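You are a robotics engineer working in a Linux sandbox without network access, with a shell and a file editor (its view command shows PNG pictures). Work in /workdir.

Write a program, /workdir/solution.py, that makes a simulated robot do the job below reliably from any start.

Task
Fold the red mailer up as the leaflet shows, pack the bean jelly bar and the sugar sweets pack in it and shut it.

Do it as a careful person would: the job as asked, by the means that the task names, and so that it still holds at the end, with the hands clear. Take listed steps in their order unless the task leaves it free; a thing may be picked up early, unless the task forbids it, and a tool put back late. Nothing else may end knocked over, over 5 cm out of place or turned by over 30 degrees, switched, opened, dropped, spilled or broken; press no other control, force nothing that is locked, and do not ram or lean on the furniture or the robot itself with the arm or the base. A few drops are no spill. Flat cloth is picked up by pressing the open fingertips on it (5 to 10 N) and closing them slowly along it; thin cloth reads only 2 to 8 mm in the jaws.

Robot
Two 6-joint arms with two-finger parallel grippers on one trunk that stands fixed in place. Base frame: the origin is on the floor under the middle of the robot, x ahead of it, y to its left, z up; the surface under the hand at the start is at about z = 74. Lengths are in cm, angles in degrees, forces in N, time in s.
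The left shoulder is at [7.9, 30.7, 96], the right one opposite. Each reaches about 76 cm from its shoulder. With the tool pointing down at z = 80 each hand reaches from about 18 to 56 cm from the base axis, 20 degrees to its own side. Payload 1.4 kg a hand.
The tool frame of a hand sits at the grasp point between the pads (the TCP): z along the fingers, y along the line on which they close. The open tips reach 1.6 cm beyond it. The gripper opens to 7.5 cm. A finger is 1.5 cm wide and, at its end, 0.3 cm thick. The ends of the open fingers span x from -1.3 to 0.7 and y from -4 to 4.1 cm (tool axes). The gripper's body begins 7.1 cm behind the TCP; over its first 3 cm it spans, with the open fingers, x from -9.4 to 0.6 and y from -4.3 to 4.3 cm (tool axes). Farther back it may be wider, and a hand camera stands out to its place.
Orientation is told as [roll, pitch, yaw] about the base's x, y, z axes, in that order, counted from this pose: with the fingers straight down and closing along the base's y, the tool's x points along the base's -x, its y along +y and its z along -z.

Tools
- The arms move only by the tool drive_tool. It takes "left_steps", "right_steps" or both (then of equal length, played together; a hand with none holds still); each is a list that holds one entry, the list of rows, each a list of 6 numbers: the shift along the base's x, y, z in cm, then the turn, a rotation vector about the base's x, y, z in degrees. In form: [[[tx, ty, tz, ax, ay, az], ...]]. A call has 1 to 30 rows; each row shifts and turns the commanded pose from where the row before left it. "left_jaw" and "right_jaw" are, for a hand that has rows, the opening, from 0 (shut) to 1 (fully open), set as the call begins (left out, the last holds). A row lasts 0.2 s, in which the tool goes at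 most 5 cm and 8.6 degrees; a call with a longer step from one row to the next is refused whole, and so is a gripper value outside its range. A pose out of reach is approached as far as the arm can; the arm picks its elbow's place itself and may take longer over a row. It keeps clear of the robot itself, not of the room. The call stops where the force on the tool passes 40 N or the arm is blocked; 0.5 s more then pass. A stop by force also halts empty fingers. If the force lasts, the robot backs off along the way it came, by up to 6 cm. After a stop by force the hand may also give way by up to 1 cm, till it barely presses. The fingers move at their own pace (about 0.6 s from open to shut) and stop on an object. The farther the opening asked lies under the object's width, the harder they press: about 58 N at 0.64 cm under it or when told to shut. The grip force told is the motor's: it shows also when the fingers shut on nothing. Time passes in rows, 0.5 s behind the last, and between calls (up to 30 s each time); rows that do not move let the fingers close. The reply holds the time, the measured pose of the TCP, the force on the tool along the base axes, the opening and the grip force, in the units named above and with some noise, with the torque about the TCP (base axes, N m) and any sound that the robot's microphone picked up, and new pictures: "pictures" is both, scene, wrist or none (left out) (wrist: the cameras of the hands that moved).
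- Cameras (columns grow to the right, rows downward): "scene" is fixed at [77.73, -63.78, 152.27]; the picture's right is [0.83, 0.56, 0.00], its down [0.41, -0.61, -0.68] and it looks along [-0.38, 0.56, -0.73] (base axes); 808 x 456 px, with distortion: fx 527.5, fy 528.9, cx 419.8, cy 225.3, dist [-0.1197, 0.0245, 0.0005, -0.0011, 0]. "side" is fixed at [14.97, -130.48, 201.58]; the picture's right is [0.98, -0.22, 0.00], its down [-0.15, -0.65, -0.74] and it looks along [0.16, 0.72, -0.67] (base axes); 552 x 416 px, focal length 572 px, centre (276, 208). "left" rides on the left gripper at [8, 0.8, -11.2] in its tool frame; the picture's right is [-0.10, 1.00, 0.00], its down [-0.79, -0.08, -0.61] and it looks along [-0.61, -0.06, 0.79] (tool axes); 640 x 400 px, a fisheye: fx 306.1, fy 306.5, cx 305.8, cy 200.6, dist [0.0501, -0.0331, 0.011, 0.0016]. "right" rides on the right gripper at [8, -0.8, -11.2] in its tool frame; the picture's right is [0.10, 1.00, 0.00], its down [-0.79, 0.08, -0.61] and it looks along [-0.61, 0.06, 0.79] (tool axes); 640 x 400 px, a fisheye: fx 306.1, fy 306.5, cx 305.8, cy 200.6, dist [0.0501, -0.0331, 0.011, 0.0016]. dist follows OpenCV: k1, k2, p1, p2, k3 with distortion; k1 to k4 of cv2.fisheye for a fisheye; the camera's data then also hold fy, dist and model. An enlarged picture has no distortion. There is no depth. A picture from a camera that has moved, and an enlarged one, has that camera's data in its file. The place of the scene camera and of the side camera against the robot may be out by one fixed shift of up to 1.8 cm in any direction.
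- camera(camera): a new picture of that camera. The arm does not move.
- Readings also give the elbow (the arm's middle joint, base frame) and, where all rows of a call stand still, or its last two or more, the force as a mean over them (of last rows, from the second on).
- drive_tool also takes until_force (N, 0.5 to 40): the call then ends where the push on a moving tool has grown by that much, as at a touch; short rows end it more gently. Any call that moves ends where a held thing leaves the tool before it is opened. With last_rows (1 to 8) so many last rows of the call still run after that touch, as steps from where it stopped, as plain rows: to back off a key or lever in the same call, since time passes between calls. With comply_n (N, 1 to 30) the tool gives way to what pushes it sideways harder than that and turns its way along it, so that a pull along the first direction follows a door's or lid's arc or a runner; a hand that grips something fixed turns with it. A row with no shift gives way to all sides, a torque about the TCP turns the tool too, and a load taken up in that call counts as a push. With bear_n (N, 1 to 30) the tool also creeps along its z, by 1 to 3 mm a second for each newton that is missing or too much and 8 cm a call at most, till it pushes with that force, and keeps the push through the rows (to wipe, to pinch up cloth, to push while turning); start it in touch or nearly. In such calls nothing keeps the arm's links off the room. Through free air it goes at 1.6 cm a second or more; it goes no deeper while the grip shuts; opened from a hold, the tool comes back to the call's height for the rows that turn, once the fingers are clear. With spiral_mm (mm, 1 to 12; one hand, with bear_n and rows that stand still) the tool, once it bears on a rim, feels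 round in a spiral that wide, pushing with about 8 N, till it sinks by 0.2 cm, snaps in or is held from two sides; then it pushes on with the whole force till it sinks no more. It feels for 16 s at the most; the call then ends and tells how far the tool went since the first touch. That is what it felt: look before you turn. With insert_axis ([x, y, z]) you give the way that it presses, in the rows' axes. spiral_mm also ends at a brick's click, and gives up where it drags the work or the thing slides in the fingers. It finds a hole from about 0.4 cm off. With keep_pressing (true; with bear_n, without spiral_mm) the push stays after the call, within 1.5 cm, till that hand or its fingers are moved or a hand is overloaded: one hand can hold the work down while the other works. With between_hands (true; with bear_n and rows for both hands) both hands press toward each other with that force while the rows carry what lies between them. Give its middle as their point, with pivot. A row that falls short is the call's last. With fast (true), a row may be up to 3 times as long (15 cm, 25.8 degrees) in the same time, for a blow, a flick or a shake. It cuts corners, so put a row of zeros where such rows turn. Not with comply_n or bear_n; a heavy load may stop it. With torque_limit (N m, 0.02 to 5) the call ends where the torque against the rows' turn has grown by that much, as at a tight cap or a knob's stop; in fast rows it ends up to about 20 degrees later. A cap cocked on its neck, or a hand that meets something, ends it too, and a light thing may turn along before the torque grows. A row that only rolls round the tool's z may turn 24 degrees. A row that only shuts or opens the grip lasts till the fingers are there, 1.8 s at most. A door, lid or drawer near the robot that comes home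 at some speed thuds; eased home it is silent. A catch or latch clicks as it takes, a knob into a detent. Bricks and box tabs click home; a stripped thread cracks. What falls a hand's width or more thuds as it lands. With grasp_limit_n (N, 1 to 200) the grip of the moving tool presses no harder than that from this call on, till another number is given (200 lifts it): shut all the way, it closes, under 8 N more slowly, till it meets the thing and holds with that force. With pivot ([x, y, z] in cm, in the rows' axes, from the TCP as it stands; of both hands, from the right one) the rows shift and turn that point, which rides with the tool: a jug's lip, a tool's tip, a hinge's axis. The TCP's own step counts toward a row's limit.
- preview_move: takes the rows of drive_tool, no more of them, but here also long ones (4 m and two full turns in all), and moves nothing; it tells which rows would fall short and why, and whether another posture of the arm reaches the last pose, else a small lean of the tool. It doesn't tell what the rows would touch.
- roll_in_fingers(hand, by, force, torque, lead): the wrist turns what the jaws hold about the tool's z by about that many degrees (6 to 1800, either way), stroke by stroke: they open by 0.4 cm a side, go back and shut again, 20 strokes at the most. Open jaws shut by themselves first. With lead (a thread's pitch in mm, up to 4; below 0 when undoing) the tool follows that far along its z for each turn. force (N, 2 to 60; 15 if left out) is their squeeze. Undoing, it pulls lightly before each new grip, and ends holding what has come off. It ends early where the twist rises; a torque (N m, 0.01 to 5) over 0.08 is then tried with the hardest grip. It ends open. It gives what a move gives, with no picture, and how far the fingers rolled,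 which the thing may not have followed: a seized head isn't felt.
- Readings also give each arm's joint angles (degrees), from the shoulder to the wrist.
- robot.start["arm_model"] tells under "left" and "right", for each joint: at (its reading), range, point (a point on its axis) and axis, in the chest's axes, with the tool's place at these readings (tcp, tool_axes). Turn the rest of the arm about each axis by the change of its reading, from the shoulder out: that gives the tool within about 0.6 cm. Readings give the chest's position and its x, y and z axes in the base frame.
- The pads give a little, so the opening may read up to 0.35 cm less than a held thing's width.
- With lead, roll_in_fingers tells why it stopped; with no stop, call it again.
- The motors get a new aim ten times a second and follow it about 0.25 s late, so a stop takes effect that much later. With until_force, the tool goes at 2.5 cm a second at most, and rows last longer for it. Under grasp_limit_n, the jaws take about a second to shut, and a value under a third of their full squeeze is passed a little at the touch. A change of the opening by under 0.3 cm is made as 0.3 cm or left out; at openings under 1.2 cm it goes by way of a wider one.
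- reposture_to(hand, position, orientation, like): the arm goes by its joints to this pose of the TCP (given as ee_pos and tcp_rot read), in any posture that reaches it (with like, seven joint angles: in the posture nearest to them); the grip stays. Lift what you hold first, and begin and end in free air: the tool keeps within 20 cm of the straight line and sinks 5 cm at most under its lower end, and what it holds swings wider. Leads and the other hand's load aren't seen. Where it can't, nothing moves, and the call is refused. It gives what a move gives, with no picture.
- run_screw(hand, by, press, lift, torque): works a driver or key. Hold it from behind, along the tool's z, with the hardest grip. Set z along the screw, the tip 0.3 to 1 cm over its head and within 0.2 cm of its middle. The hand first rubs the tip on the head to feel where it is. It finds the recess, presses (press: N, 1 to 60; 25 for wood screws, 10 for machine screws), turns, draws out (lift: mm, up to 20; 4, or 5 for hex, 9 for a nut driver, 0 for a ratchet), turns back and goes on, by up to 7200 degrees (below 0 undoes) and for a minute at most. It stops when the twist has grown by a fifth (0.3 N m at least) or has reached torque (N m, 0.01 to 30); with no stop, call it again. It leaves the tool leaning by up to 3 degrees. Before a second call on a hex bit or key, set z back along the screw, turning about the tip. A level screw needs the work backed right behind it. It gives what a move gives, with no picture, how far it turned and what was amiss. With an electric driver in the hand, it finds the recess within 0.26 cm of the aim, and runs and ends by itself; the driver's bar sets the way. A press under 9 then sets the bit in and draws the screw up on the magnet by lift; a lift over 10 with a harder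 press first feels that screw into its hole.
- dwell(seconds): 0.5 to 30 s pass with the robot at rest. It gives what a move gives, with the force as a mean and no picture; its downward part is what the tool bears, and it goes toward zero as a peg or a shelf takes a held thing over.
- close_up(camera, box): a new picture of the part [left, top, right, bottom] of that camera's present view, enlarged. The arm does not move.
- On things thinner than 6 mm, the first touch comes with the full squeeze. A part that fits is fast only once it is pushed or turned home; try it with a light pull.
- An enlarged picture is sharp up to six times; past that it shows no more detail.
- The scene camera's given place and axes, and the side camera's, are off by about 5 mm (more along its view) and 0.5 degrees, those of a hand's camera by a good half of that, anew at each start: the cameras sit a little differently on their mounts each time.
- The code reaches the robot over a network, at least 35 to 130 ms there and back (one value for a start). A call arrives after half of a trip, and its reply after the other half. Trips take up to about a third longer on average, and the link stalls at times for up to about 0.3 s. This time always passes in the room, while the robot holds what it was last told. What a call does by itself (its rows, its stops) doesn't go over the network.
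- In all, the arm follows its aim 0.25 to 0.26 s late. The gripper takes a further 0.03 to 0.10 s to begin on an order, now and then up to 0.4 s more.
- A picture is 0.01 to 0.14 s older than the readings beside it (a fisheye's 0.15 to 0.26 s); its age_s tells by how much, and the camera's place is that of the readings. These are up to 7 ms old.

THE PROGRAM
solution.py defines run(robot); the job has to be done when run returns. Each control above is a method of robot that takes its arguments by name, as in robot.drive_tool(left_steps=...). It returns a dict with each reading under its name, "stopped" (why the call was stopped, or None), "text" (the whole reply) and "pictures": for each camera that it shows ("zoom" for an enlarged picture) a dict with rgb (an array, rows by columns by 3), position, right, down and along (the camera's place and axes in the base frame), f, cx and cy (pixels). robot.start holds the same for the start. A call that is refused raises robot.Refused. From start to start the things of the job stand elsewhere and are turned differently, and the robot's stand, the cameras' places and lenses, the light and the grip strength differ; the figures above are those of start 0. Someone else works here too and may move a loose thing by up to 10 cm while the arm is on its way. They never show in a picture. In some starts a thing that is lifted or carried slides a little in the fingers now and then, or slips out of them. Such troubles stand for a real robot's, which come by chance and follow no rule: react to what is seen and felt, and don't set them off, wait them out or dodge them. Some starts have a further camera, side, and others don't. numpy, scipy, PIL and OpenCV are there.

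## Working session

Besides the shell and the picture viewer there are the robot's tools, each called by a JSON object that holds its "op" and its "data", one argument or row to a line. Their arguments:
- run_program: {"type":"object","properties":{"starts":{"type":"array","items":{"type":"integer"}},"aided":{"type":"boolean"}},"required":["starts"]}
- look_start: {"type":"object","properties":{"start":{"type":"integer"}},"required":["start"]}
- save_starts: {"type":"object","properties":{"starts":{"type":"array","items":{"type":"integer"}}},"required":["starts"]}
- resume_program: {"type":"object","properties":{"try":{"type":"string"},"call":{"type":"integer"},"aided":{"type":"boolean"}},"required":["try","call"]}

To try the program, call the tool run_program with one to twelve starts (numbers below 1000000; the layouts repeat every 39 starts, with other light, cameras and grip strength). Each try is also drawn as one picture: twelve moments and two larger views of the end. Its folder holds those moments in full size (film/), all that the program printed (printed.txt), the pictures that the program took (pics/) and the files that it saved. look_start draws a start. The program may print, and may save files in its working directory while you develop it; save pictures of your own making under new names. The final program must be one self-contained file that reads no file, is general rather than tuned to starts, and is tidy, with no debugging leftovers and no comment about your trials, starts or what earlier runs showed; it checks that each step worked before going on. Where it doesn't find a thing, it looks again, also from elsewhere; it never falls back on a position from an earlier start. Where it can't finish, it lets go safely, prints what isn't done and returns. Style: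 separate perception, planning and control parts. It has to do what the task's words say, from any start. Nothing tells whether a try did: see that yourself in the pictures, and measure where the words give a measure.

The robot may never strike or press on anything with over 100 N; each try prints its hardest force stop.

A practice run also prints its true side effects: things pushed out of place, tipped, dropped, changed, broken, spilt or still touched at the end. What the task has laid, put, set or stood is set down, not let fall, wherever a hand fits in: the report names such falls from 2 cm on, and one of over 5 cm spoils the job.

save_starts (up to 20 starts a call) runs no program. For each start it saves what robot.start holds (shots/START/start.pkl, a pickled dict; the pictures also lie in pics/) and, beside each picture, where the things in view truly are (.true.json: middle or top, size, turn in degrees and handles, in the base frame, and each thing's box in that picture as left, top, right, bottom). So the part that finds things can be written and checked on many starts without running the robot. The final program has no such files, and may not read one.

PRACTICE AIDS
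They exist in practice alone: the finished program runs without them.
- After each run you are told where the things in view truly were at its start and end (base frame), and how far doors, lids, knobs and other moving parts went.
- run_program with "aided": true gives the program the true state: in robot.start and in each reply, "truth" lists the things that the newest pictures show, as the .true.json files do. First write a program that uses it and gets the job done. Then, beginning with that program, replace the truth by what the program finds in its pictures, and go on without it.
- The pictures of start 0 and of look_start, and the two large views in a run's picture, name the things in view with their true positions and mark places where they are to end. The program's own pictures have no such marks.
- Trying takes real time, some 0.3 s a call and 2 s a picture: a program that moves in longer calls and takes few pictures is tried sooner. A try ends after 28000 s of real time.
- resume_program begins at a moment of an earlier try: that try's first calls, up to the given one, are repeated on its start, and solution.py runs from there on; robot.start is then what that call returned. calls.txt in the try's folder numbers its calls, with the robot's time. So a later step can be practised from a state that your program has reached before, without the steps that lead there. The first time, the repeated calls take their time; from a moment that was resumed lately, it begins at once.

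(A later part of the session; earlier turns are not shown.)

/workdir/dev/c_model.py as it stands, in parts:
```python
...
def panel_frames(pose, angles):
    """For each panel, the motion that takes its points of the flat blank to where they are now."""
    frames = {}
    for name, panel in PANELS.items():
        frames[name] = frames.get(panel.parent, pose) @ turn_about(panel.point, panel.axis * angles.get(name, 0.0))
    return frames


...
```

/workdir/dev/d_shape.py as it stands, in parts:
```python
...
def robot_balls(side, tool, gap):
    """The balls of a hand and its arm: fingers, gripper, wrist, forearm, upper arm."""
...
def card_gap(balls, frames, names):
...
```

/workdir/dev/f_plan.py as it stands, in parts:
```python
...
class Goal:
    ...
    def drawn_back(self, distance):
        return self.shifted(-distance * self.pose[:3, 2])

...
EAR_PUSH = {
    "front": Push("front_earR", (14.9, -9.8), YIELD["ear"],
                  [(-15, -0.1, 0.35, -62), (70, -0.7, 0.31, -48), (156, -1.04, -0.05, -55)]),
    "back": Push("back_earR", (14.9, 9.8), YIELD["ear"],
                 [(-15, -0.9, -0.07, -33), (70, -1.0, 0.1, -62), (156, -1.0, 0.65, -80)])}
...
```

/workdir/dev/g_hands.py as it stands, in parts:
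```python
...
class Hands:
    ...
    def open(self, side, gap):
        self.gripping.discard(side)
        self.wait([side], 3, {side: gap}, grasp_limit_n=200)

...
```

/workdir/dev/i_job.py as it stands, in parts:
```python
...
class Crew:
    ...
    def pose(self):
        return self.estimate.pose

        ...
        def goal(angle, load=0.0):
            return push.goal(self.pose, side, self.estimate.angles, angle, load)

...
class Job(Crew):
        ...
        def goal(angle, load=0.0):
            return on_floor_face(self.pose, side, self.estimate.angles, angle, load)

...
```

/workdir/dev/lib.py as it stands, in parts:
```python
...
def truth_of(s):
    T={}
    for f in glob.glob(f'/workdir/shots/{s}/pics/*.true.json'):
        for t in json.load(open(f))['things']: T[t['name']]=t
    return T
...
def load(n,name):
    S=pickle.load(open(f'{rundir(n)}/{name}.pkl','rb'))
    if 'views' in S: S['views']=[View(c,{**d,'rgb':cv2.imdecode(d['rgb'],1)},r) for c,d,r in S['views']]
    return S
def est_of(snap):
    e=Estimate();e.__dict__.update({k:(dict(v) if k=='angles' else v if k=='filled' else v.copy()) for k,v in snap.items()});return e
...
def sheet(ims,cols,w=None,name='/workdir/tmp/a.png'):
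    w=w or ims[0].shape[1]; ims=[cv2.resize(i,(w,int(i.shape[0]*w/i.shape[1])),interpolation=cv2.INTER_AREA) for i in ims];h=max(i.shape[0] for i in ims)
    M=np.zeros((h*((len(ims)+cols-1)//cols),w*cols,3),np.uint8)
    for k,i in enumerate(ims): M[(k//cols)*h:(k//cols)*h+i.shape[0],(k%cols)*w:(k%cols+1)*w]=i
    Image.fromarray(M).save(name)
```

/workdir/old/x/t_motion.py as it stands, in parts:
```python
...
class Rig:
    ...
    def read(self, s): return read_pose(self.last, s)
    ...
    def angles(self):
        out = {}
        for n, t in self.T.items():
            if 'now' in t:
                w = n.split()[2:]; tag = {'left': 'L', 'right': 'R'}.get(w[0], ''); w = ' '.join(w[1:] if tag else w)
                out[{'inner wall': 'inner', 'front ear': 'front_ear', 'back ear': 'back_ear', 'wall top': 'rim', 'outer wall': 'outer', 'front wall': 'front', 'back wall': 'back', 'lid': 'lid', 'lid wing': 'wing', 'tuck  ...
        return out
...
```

```bash
cd /workdir; cat dev/d_shape.py; sed -n 1,81p dev/b_kin.py; grep -h END runs/081*/log.txt; sed -n 331,360p runs/081_start0/where.txt | cut -c1-150
```

```text
# ----------------------------------------------------------------------------
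# Shapes for keeping clear: the arms as balls (x, y, z, radius), the card as flat panels
# ----------------------------------------------------------------------------
FINGER_BALLS = np.array([
    [0.0, 0.15, 1.1, 0.55], [-0.1, 0.25, 0.0, 0.65], [-1.3, 0.25, -0.2, 0.6], [-0.1, 0.45, -1.5, 0.7],
    [-1.4, 0.45, -1.6, 0.7], [-2.7, 0.45, -1.7, 0.7], [-0.3, 0.7, -3.2, 0.9], [-2.2, 0.7, -3.3, 0.9],
    [-4.0, 0.7, -3.4, 0.9], [-0.6, 1.1, -5.2, 1.2], [-3.0, 1.1, -5.2, 1.2], [-5.5, 1.1, -5.2, 1.2],
    [-8.2, 1.1, -6.2, 1.2]])
BODY_BALLS = np.array(
    [[x, y, -8.0, 1.5] for x in (-0.8, -3.2, -5.6, -8.0) for y in (-2.9, 0.0, 2.9)]
    + [[-4.4, 0.0, z, 3.1] for z in (-11.0, -14.0, -17.0, -19.0)]
    + [[x, 0.0, -12.0, 1.4] for x in (0.0, 2.0, 4.0, 6.0)] + [[8.6, 0.0, -12.0, 2.4]])
FINGERS = slice(0, 2 * len(FINGER_BALLS))
HAND = slice(0, 2 * len(FINGER_BALLS) + len(BODY_BALLS))
BEAM = vec(-8.0, -43.5, 80.0), vec(15.0, 43.5, 86.0)
MAST = np.array([[0.0, 0.0, z, 3.5] for z in range(87, 135, 3)])


def robot_balls(side, tool, gap):
    """The balls of a hand and its arm: fingers, gripper, wrist, forearm, upper arm."""
    fingers = np.vstack([(FINGER_BALLS + [0, gap / 2, 0, 0]) * [1, s, 1, 1] for s in (1, -1)])
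    hand = np.vstack([fingers, BODY_BALLS])
    hand[:, :3] = apply(tool, hand[:, :3])
    shoulder, elbow, knuckle, wrist = forward(side, backward(side, tool)[0])[1]
    motor = unit(np.cross(np.cross(EZ, wrist - ARM_ROOT[side]), knuckle - wrist))
    arm = [[*(wrist + motor * d), 3.4] for d in (3.0, 6.0)] + [[*(knuckle + motor * 4.0), 4.0]]
    for a, b, count, radius in ((wrist, knuckle, 2, 3.6), (knuckle, elbow, 7, 4.2), (elbow, shoulder, 6, 4.8)):
        arm += [[*(a + (b - a) * k / count), radius] for k in range(count)]
    return np.vstack([hand, arm])


def ball_gap(a, b):
    d = np.linalg.norm(a[:, None, :3] - b[None, :, :3], axis=2)
    return float(np.min(d - a[:, None, 3] - b[None, :, 3]))


def box_gap(balls, low, high):
    outside = np.maximum(np.maximum(low - balls[:, :3], balls[:, :3] - high), 0.0)
    return float(np.min(np.linalg.norm(outside, axis=1) - balls[:, 3]))


def trunk_gap(balls):
    """Room between a hand with its wrist and the robot's own beam and mast."""
    near = balls[:HAND.stop + 6]
    return min(box_gap(near, *BEAM) - 1.0, ball_gap(near, MAST))


def panel_borders(outline):
    """Half planes (nx, ny, offset) that bound a panel."""
    hull = cv2.convexHull(outline.astype(np.float32)).reshape(-1, 2).astype(float)
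    along = np.roll(hull, -1, 0) - hull
    normals = np.column_stack([along[:, 1], -along[:, 0]]) / np.linalg.norm(along, axis=1)[:, None]
    normals *= np.sign(np.sum(normals * (hull - hull.mean(0)), axis=1))[:, None]
    return np.column_stack([normals, np.sum(normals * hull, axis=1)])


BORDERS = {name: panel_borders(panel.outline) for name, panel in PANELS.items()}


def beyond_panel(name, flat):
    """How far points of the blank's plane lie outside a panel (below 0: inside)."""
    border = BORDERS[name]
    return np.max(flat[..., :2] @ border[:, :2].T - border[:, 2], axis=-1)


def card_gap(balls, frames, names):
    least = np.inf
    for name in names:
        local = apply(inverse(frames[name]), balls[:, :3])
        d = np.hypot(np.maximum(beyond_panel(name, local), 0.0), local[:, 2] - CARD / 2)
        least = min(least, float(np.min(d - balls[:, 3])) - CARD / 2)
    return least


def cast_on_card(eye, rays, frames):
    """For each ray the number of the first panel that it meets (-1: none) and the distance."""
    first, reach = np.full(len(rays), -1), np.full(len(rays), np.inf)
    for k, name in enumerate(PANELS):
        back = inverse(frames[name])
        origin, local = apply(back, eye), rays @ back[:3, :3].T
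        t = (CARD / 2 - origin[2]) / np.where(np.abs(local[:, 2]) < 1e-6, 1e-6, local[:, 2])
        hit = (t > 0) & (t < reach) & (beyond_panel(name, origin + local * t[:, None]) < 0)
        first[hit], reach[hit] = k, t[hit]
    return first, reach


def hidden_by_robot(eye, rays, reach, balls, margin):
    """Which rays pass through an arm, the mast or the beam before they have gone their reach."""
    balls = np.vstack([balls, MAST])
    towards = balls[:, :3] - eye
    t = rays @ towards.T
    miss = np.sum(towards ** 2, axis=1) - t ** 2
    hidden = np.any((miss < (balls[:, 3] + margin) ** 2) & (t > 0) & (t < reach[:, None] + balls[:, 3]), axis=1)
    steps = np.where(np.abs(rays) < 1e-9, 1e-9, rays)
    a, b = (BEAM[0] - margin - eye) / steps, (BEAM[1] + margin - eye) / steps
    enter, leave = np.minimum(a, b).max(1), np.maximum(a, b).min(1)
    return hidden | ((enter < leave) & (enter > 0) & (enter < reach))


# ----------------------------------------------------------------------------
# The arms: kinematics and shape
# ----------------------------------------------------------------------------
MIRROR = {"left": 1.0, "right": -1.0}
ARM_ROOT = {"left": vec(6.0, 30.0, 96.0), "right": vec(6.0, -30.0, 96.0)}
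SHOULDER_OUT, UPPER_ARM, FOREARM, FOREARM_BEND = 2.0, 26.4, 25.22, 13.76
WRIST_LINK, HAND_LENGTH, HAND_CRANK = 7.4, 16.63, 4.4
JOINT_RANGE = np.array([[-148, 173], [-88, 118], [2, 175], [-88, 88], [2, 178], [-118, 118]], float)


def read_joints(reply, side):
    return np.delete(np.array(reply[side + "_joint angles"], float), 2)


def forward(side, q):
    """Tool pose and the points shoulder, elbow, end of forearm and wrist for six joint angles."""
    s = MIRROR[side]
    out = vec(cosd(q[0]), -s * sind(q[0]), 0.0)
    across = np.cross(EZ, out)

    def leaning(angle):
        return sind(angle) * out + cosd(angle) * EZ

    shoulder = ARM_ROOT[side] + SHOULDER_OUT * out
    elbow = shoulder + UPPER_ARM * leaning(q[1])
    knuckle = elbow + FOREARM * leaning(q[1] + q[2] - FOREARM_BEND)
    pitch = q[1] + q[2] + q[3]
    wrist = knuckle + WRIST_LINK * leaning(pitch)
    z = cosd(q[4] - 90) * leaning(pitch) + s * sind(q[4] - 90) * across
    x = rotvec(-s * q[5] * z) @ leaning(pitch + 90)
    tool = frame(np.column_stack([x, np.cross(z, x), z]), wrist + HAND_LENGTH * z + HAND_CRANK * x)
    return tool, np.array([shoulder, elbow, knuckle, wrist])


def backward(side, tool):
    """Joint angles for a tool pose, and how many degrees they stay inside their ranges (below 0: out of reach)."""
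    s = MIRROR[side]
    x, z = tool[:3, 0], tool[:3, 2]
    w = tool[:3, 3] - HAND_LENGTH * z - HAND_CRANK * x - ARM_ROOT[side]
    azimuth = np.arctan2(w[1], w[0])
    out = vec(np.cos(azimuth), np.sin(azimuth), 0.0)
    across = vec(-out[1], out[0], 0.0)
    pitch = np.arctan2(z @ out, z[2]) % (2 * np.pi)
    swing = np.degrees(np.arcsin(np.clip(s * (z @ across), -1, 1)))
    r = np.hypot(w[0], w[1]) - SHOULDER_OUT - WRIST_LINK * np.sin(pitch)
    h = w[2] - WRIST_LINK * np.cos(pitch)
    span = np.hypot(r, h)
    c = (span ** 2 - UPPER_ARM ** 2 - FOREARM ** 2) / (2 * UPPER_ARM * FOREARM)
    bend = np.arccos(np.clip(c, -1, 1))
    lean = np.arctan2(r, h) - np.arctan2(FOREARM * np.sin(bend), UPPER_ARM + FOREARM * np.cos(bend))
    back = np.cos(pitch) * out - np.sin(pitch) * EZ
    roll = np.degrees(np.arctan2(-s * (x @ np.cross(z, back)), x @ back))
    q2, q3 = np.degrees(lean), np.degrees(bend) + FOREARM_BEND
    q = vec(-s * np.degrees(azimuth), q2, q3, np.degrees(pitch) - q2 - q3, 90 + swing, roll)
    slack = min(np.min(q - JOINT_RANGE[:, 0]), np.min(JOINT_RANGE[:, 1] - q),
                5.0 * (UPPER_ARM + FOREARM - 0.3 - span))
    return q, float(slack)


def jacobian(side, q):
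    """Shift (cm) and turn (radians) of the tool for each radian of each joint."""
    tool = forward(side, q)[0]
    columns = []
    for step in np.eye(6) * 0.01:
        moved = forward(side, q + step)[0]
        spin = moved[:3, :3] @ tool[:3, :3].T
        columns.append(np.r_[moved[:3, 3] - tool[:3, 3], spin[2, 1], spin[0, 2], spin[1, 0]])
    return np.array(columns).T / np.radians(0.01)


JOINT_STIFFNESS = vec(80.0, 80.0, 80.0, 10.0, 10.0, 10.0)
TIP = vec(0.0, 0.0, 1.6)


def joint_lead(side, q, force, point=TIP, moment=(0.0, 0.0, 0.0)):
    """Degrees by which the aim of the soft joints must lead for a point of the tool to give a force and a moment."""
    arm = forward(side, q)[0][:3, :3] @ point
    torque = jacobian(side, q).T @ np.r_[force, np.cross(arm, force) + moment] / 100.0
    return np.degrees(torque / JOINT_STIFFNESS)
END 470 calls 818.1 s; real 975 cpu 49
END 752 calls 1129.2 s; real 1509 cpu 61
END 789 calls 1134.6 s; real 1603 cpu 54
331 638.8 camera right fold:1725<fold_ear:1979<logged:2423
332 642.1 drive_tool  travel:1639<come_to:1652<fold:1716 r9 p[50.5, -19.4, 81.4] F[7, -1, 0] g0.0
333 642.1 close_up scene come_to:1653<fold:1716<fold_ear:1979
334 642.1 close_up side come_to:1653<fold:1716<fold_ear:1979
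335 642.1 camera right come_to:1653<fold:1716<fold_ear:1979
336 644.5 drive_tool  come_to:1656<fold:1716<fold_ear:1979 r5 p[50.7, -17.7, 78.3] F[-4, -8, 6] g0.0
337 645.5 drive_tool  come_to:1657<fold:1716<fold_ear:1979 r2 p[51.0, -17.6, 77.8] F[1, -9, 6] g0.0
338 646.5 drive_tool  come_to:1657<fold:1716<fold_ear:1979 r2 p[51.0, -17.4, 77.6] F[2, -12, 5] g0.0
339 647.5 drive_tool  fold:1719<fold_ear:1979<logged:2423 r2 p[50.0, -17.3, 77.9] F[9, -3, 0] g0.0
340 648.9 drive_tool  fold:1719<fold_ear:1979<logged:2423 r4 p[44.4, -15.6, 78.6] F[-2, 0, 0] g0.0
341 649.9 drive_tool  fold:1719<fold_ear:1979<logged:2423 r2 p[44.2, -15.1, 78.8] F[6, -2, -4] g0.0
342 650.9 drive_tool  fold:1719<fold_ear:1979<logged:2423 r2 p[43.8, -14.6, 79.0] F[4, 0, -3] g0.0
343 651.9 drive_tool  fold:1719<fold_ear:1979<logged:2423 r2 p[43.3, -13.8, 79.1] F[4, 0, -1] g0.0
344 652.9 drive_tool  fold:1719<fold_ear:1979<logged:2423 r2 p[42.8, -12.9, 79.0] F[4, 0, -2] g0.0
345 653.9 drive_tool  fold:1719<fold_ear:1979<logged:2423 r2 p[42.8, -11.6, 78.8] F[3, -1, -2] g0.0
346 654.9 drive_tool  fold:1719<fold_ear:1979<logged:2423 r2 p[42.8, -10.4, 78.5] F[0, 0, -2] g0.0
347 655.9 drive_tool  fold:1719<fold_ear:1979<logged:2423 r2 p[43.5, -9.3, 78.3] F[1, -2, -2] g0.0
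348 656.9 drive_tool  fold:1719<fold_ear:1979<logged:2423 r2 p[43.9, -8.4, 77.6] F[-3, 0, 4] g0.0
349 657.7 drive_tool  fold:1719<fold_ear:1979<logged:2423 r1 p[43.9, -8.4, 77.5] F[-1, 0, 2] g0.0
350 673.3 dwell  fold:1720<fold_ear:1979<logged:2423
351 675.4 drive_tool  fold:1722<fold_ear:1979<logged:2423 r7 p[43.2, -14.1, 79.0] F[-4, 1, 1] g0.0
352 676.8 drive_tool  fold:1723<fold_ear:1979<logged:2423 r4 p[42.9, -18.0, 83.2] F[-1, 0, -2] g0.0
353 676.8 close_up scene fold:1725<fold_ear:1979<logged:2423
354 676.8 close_up side fold:1725<fold_ear:1979<logged:2423
355 676.8 camera right fold:1725<fold_ear:1979<logged:2423
356 676.8 camera scene fold:1725<fold_ear:1979<logged:2423
357 676.8 camera side fold:1725<fold_ear:1979<logged:2423
358 676.8 camera left fold:1725<fold_ear:1979<logged:2423
359 676.8 camera right fold:1725<fold_ear:1979<logged:2423
360 682.0 drive_tool  back_off:1687<_hpersist:2424<fold_ears:1984 r1 p[42.9, -18.0, 83.3] F[2, 0, 0] g0.0
```

```bash
cd /workdir; cat > tmp/p.py <<'E'
exec(open('/workdir/dev/lib.py').read())
S=load('81.0','L0335'); e=est_of(S['post'])
print({k:round(v) for k,v in e.angles.items() if abs(v)>1}, {k:t.get('now') for k,t in S['truth'].items() if 'back' in k})
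S2=load('81.0','L0359')
sheet([v.rgb for v in S['views']]+[S2['views'][0].rgb],2,700)
E
python3 tmp/p.py; sed -n 312,336p runs/081_start27/where.txt | cut -c1-150
```

```text
{'front': 82, 'back': 69, 'lid': -2, 'tuck': 2, 'front_earR': 84, 'outerR': 2, 'wingR': -1, 'front_earL': 86, 'back_earL': 86, 'wingL': 2} {'red mailer right back ear': -0.0, 'red mailer left back ear': 83.0, 'red mailer back wall': 68.0}
312 613.5 camera right fold:1725<fold_ear:1979<logged:2423
313 616.5 drive_tool  travel:1639<come_to:1652<fold:1716 r8 p[49.8, -18.8, 80.8] F[-6, 1, 1] g0.0
314 616.5 close_up scene come_to:1653<fold:1716<fold_ear:1979
315 616.5 close_up side come_to:1653<fold:1716<fold_ear:1979
316 616.5 camera right come_to:1653<fold:1716<fold_ear:1979
317 619.0 drive_tool  come_to:1656<fold:1716<fold_ear:1979 r6 p[49.1, -14.8, 76.5] F[-2, 0, 1] g0.0
318 620.0 drive_tool  come_to:1657<fold:1716<fold_ear:1979 r2 p[48.9, -14.8, 76.3] F[-5, 1, 1] g0.0
319 620.9 drive_tool  come_to:1657<fold:1716<fold_ear:1979 r2 p[49.1, -14.8, 76.4] F[-4, 0, 1] g0.0
320 621.9 drive_tool  fold:1719<fold_ear:1979<logged:2423 r2 p[47.8, -15.4, 76.9] F[2, 0, -2] g0.0
321 623.1 drive_tool  fold:1719<fold_ear:1979<logged:2423 r3 p[45.8, -15.2, 77.4] F[8, -1, -2] g0.0
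322 624.0 drive_tool  fold:1719<fold_ear:1979<logged:2423 r2 p[44.8, -14.7, 78.0] F[7, -1, -2] g0.0
323 625.0 drive_tool  fold:1719<fold_ear:1979<logged:2423 r2 p[44.1, -14.2, 78.3] F[4, -1, -2] g0.0
324 626.0 drive_tool  fold:1719<fold_ear:1979<logged:2423 r2 p[43.2, -13.3, 78.6] F[4, -3, -2] g0.0
325 627.0 drive_tool  fold:1719<fold_ear:1979<logged:2423 r2 p[42.6, -12.0, 78.7] F[5, -2, -3] g0.0
326 628.0 drive_tool  fold:1719<fold_ear:1979<logged:2423 r2 p[42.5, -10.8, 78.8] F[6, -1, -4] g0.0
327 629.0 drive_tool  fold:1719<fold_ear:1979<logged:2423 r2 p[42.7, -9.6, 78.6] F[2, -2, 0] g0.0
328 630.0 drive_tool  fold:1719<fold_ear:1979<logged:2423 r2 p[43.3, -8.4, 78.6] F[3, -1, -2] g0.0
329 631.0 drive_tool  fold:1719<fold_ear:1979<logged:2423 r2 p[43.9, -7.4, 78.0] F[1, -1, 3] g0.0
330 631.8 drive_tool  fold:1719<fold_ear:1979<logged:2423 r1 p[43.9, -7.4, 77.9] F[-1, -1, 1] g0.0
331 647.3 dwell  fold:1720<fold_ear:1979<logged:2423
332 649.3 drive_tool  fold:1722<fold_ear:1979<logged:2423 r7 p[43.2, -13.4, 78.6] F[-4, 2, 2] g0.0
333 650.9 drive_tool  fold:1723<fold_ear:1979<logged:2423 r5 p[42.7, -17.7, 82.8] F[0, 0, -2] g0.0
334 650.9 close_up scene fold:1725<fold_ear:1979<logged:2423
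335 650.9 close_up side fold:1725<fold_ear:1979<logged:2423
336 650.9 camera right fold:1725<fold_ear:1979<logged:2423
```

View /workdir/tmp/a.png

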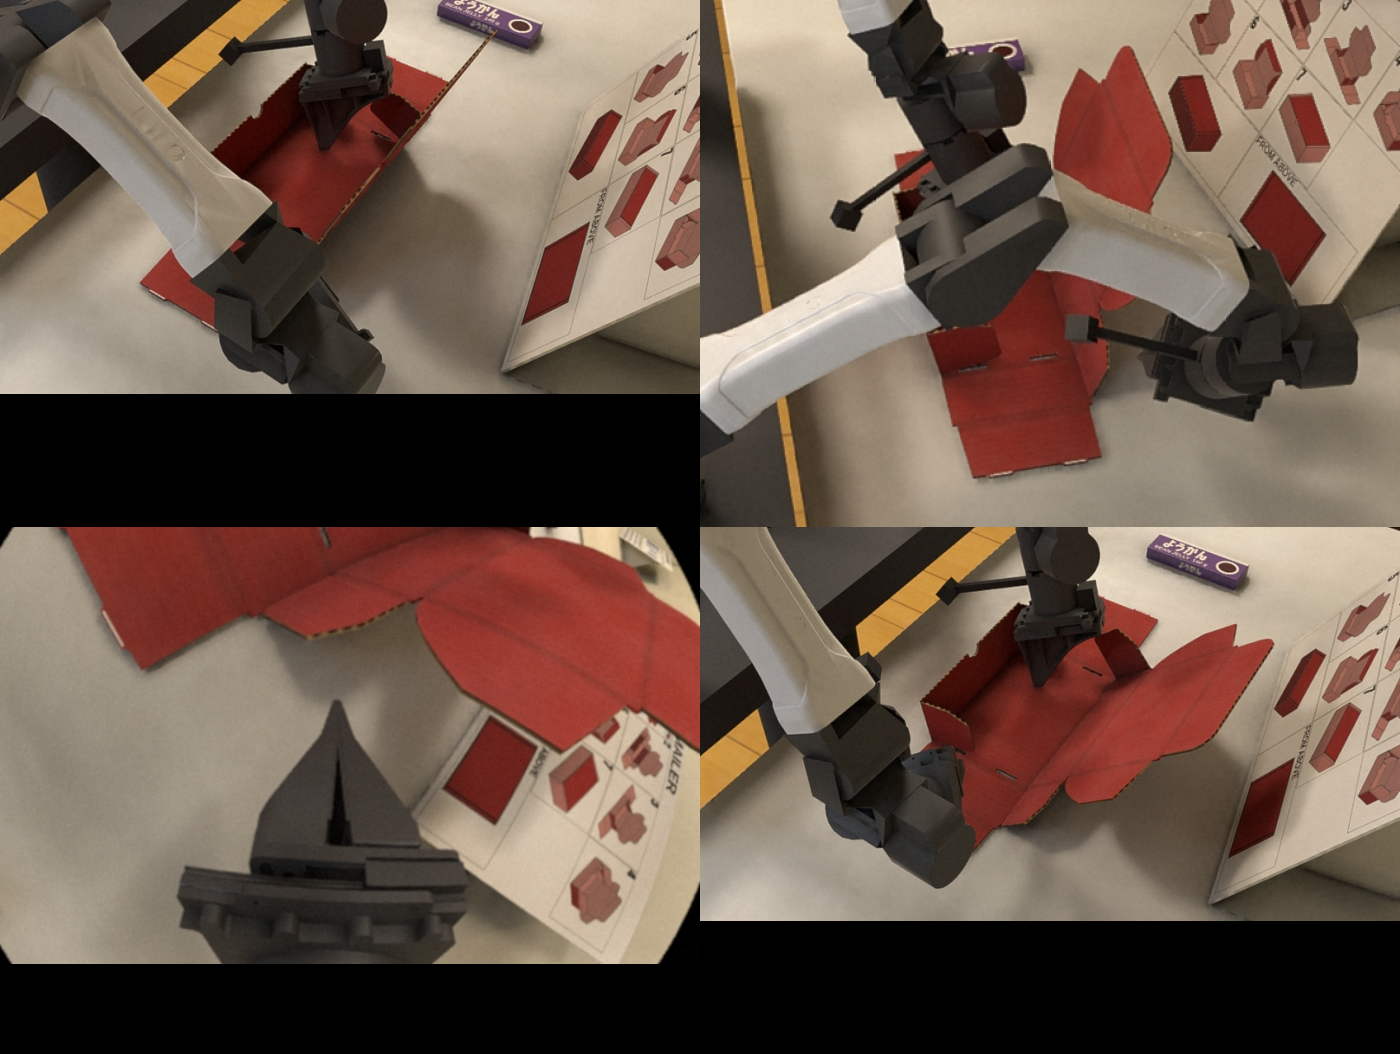

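```bash
cd /workdir; cat > tmp/p.py <<'E'
exec(open('/workdir/dev/lib.py').read())
S=load('81.0','L0335'); e=est_of(S['post'])
T=truth_of(0)
for k,t in T.items():
    if 'mailer' not in k or 'leaf' in k: print(k,{a:b for a,b in t.items() if a not in('name','box')})
for back in (62,69,75,80,88):
  A={**e.angles,'back':back}
  F=panel_frames(e.pose,A)
  for a in (-30,-17,0,20):
    g=EAR_PUSH['back'].goal(e.pose,'right',{**A,'back_earR':0},a)
    for d in (0,3):
        b=robot_balls('right',g.drawn_back(d).pose,0.0)
        gaps=[card_gap(b[i:i+1],F,['wingR','lid','tuck']) for i in range(len(b))]
        i=int(np.argmin(gaps)); j=np.argmax(b[:,0]+b[:,3])
        print(back,a,d,g.drawn_back(d).pose[:3,3],'min gap %.1f ball %d'%(gaps[i],i),'farthest',b[j], 'low', (b[26:,2]-b[26:,3]).min().round(1))
E
python3 tmp/p.py
```

```text
bean jelly bar {'centre': [48.9, 19.3, 74.9], 'size': [14.0, 4.5, 1.9], 'yaw': 72.0, 'tilt': 0, 'foot_top_z': [74.0, 75.9]}
sugar sweets pack {'centre': [55.3, -33.0, 74.9], 'size': [11.0, 5.2, 1.8], 'yaw': 94.0, 'tilt': 0, 'foot_top_z': [74.0, 75.8]}
62 -30 0 [ 50.88 -14.22  75.8 ] min gap 1.7 ball 28 farthest [ 61.53 -26.29  86.69   3.4 ] low 75.9
62 -30 3 [ 51.02 -16.22  78.03] min gap 3.0 ball 28 farthest [ 61.68 -28.54  88.7    3.4 ] low 78.1
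62 -17 0 [ 49.88 -15.2   76.33] min gap 2.0 ball 28 farthest [ 60.54 -27.39  87.11   3.4 ] low 76.4
62 -17 3 [ 50.02 -17.21  78.55] min gap 3.9 ball 9 farthest [ 60.67 -29.65  89.12   3.4 ] low 78.7
62 0 0 [ 48.34 -15.93  77.12] min gap 2.9 ball 28 farthest [ 58.48 -28.62  87.74   3.4 ] low 77.0
62 0 3 [ 48.41 -17.96  79.33] min gap 4.4 ball 1 farthest [ 58.54 -30.91  89.71   3.4 ] low 79.2
62 20 0 [ 46.43 -15.92  78.11] min gap 3.9 ball 28 farthest [ 55.84 -29.13  88.61   3.4 ] low 77.6
62 20 3 [ 46.41 -17.97  80.29] min gap 4.9 ball 0 farthest [ 55.82 -31.47  90.53   3.4 ] low 79.8
69 -30 0 [ 50.5  -14.36  76.52] min gap 2.4 ball 28 farthest [ 61.15 -26.45  87.39   3.4 ] low 76.6
69 -30 3 [ 50.64 -16.37  78.74] min gap 3.6 ball 28 farthest [ 61.29 -28.7   89.4    3.4 ] low 78.8
69 -17 0 [ 49.45 -15.28  76.91] min gap 2.4 ball 28 farthest [ 60.11 -27.47  87.69   3.4 ] low 77.0
69 -17 3 [ 49.59 -17.28  79.14] min gap 3.9 ball 6 farthest [ 60.24 -29.73  89.7    3.4 ] low 79.2
69 0 0 [ 47.86 -15.92  77.51] min gap 2.8 ball 28 farthest [ 58.   -28.62  88.13   3.4 ] low 77.3
69 0 3 [ 47.93 -17.95  79.72] min gap 4.4 ball 1 farthest [ 58.06 -30.91  90.1    3.4 ] low 79.6
69 20 0 [ 45.89 -15.85  78.24] min gap 3.4 ball 28 farthest [ 55.3  -29.06  88.75   3.4 ] low 77.7
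69 20 3 [ 45.87 -17.91  80.43] min gap 4.8 ball 0 farthest [ 55.27 -31.4   90.67   3.4 ] low 79.9
75 -30 0 [ 50.12 -14.47  77.06] min gap 3.0 ball 28 farthest [ 60.78 -26.57  87.92   3.4 ] low 77.2
75 -30 3 [ 50.26 -16.48  79.29] min gap 3.9 ball 9 farthest [ 60.92 -28.82  89.93   3.4 ] low 79.4
75 -17 0 [ 49.04 -15.33  77.35] min gap 2.8 ball 28 farthest [ 59.7  -27.53  88.12   3.4 ] low 77.4
75 -17 3 [ 49.17 -17.34  79.57] min gap 4.1 ball 6 farthest [ 59.83 -29.79  90.12   3.4 ] low 79.7
75 0 0 [ 47.41 -15.92  77.77] min gap 2.9 ball 28 farthest [ 57.54 -28.61  88.4    3.4 ] low 77.6
75 0 3 [ 47.47 -17.95  79.98] min gap 4.3 ball 1 farthest [ 57.61 -30.9   90.36   3.4 ] low 79.8
75 20 0 [ 45.52 -15.84  78.25] min gap 3.2 ball 28 farthest [ 54.93 -29.04  88.77   3.4 ] low 77.7
75 20 3 [ 45.5  -17.9   80.44] min gap 4.6 ball 1 farthest [ 54.91 -31.39  90.68   3.4 ] low 79.9
80 -30 0 [ 49.78 -14.55  77.46] min gap 3.5 ball 28 farthest [ 60.43 -26.66  88.32   3.4 ] low 77.6
80 -30 3 [ 49.91 -16.56  79.69] min gap 4.2 ball 6 farthest [ 60.57 -28.92  90.32   3.4 ] low 79.8
80 -17 0 [ 48.67 -15.37  77.65] min gap 3.2 ball 28 farthest [ 59.32 -27.58  88.43   3.4 ] low 77.8
80 -17 3 [ 48.8  -17.38  79.88] min gap 4.2 ball 6 farthest [ 59.45 -29.84  90.43   3.4 ] low 80.0
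80 0 0 [ 47.01 -15.91  77.93] min gap 3.1 ball 28 farthest [ 57.15 -28.6   88.56   3.4 ] low 77.8
80 0 3 [ 47.08 -17.94  80.14] min gap 4.3 ball 1 farthest [ 57.21 -30.9   90.53   3.4 ] low 80.0
80 20 0 [ 45.24 -15.84  78.23] min gap 3.1 ball 28 farthest [ 54.64 -29.04  88.74   3.4 ] low 77.7
80 20 3 [ 45.21 -17.89  80.42] min gap 4.5 ball 1 farthest [ 54.62 -31.38  90.66   3.4 ] low 79.9
88 -30 0 [ 49.17 -14.67  78.01] min gap 4.1 ball 46 farthest [ 59.82 -26.79  88.86   3.4 ] low 78.1
88 -30 3 [ 49.3  -16.68  80.24] min gap 4.6 ball 1 farthest [ 59.96 -29.05  90.86   3.4 ] low 80.3
88 -17 0 [ 48.03 -15.44  78.05] min gap 4.0 ball 28 farthest [ 58.69 -27.65  88.82   3.4 ] low 78.1
88 -17 3 [ 48.16 -17.45  80.28] min gap 4.4 ball 1 farthest [ 58.82 -29.91  90.81   3.4 ] low 80.4
88 0 0 [ 46.36 -15.91  78.1 ] min gap 3.5 ball 28 farthest [ 56.49 -28.59  88.73   3.4 ] low 77.9
88 0 3 [ 46.42 -17.93  80.31] min gap 4.3 ball 1 farthest [ 56.55 -30.89  90.69   3.4 ] low 80.2
88 20 0 [ 44.79 -15.83  78.14] min gap 3.2 ball 28 farthest [ 54.19 -29.03  88.66   3.4 ] low 77.6
88 20 3 [ 44.76 -17.89  80.33] min gap 4.4 ball 1 farthest [ 54.17 -31.38  90.57   3.4 ] low 79.8
```

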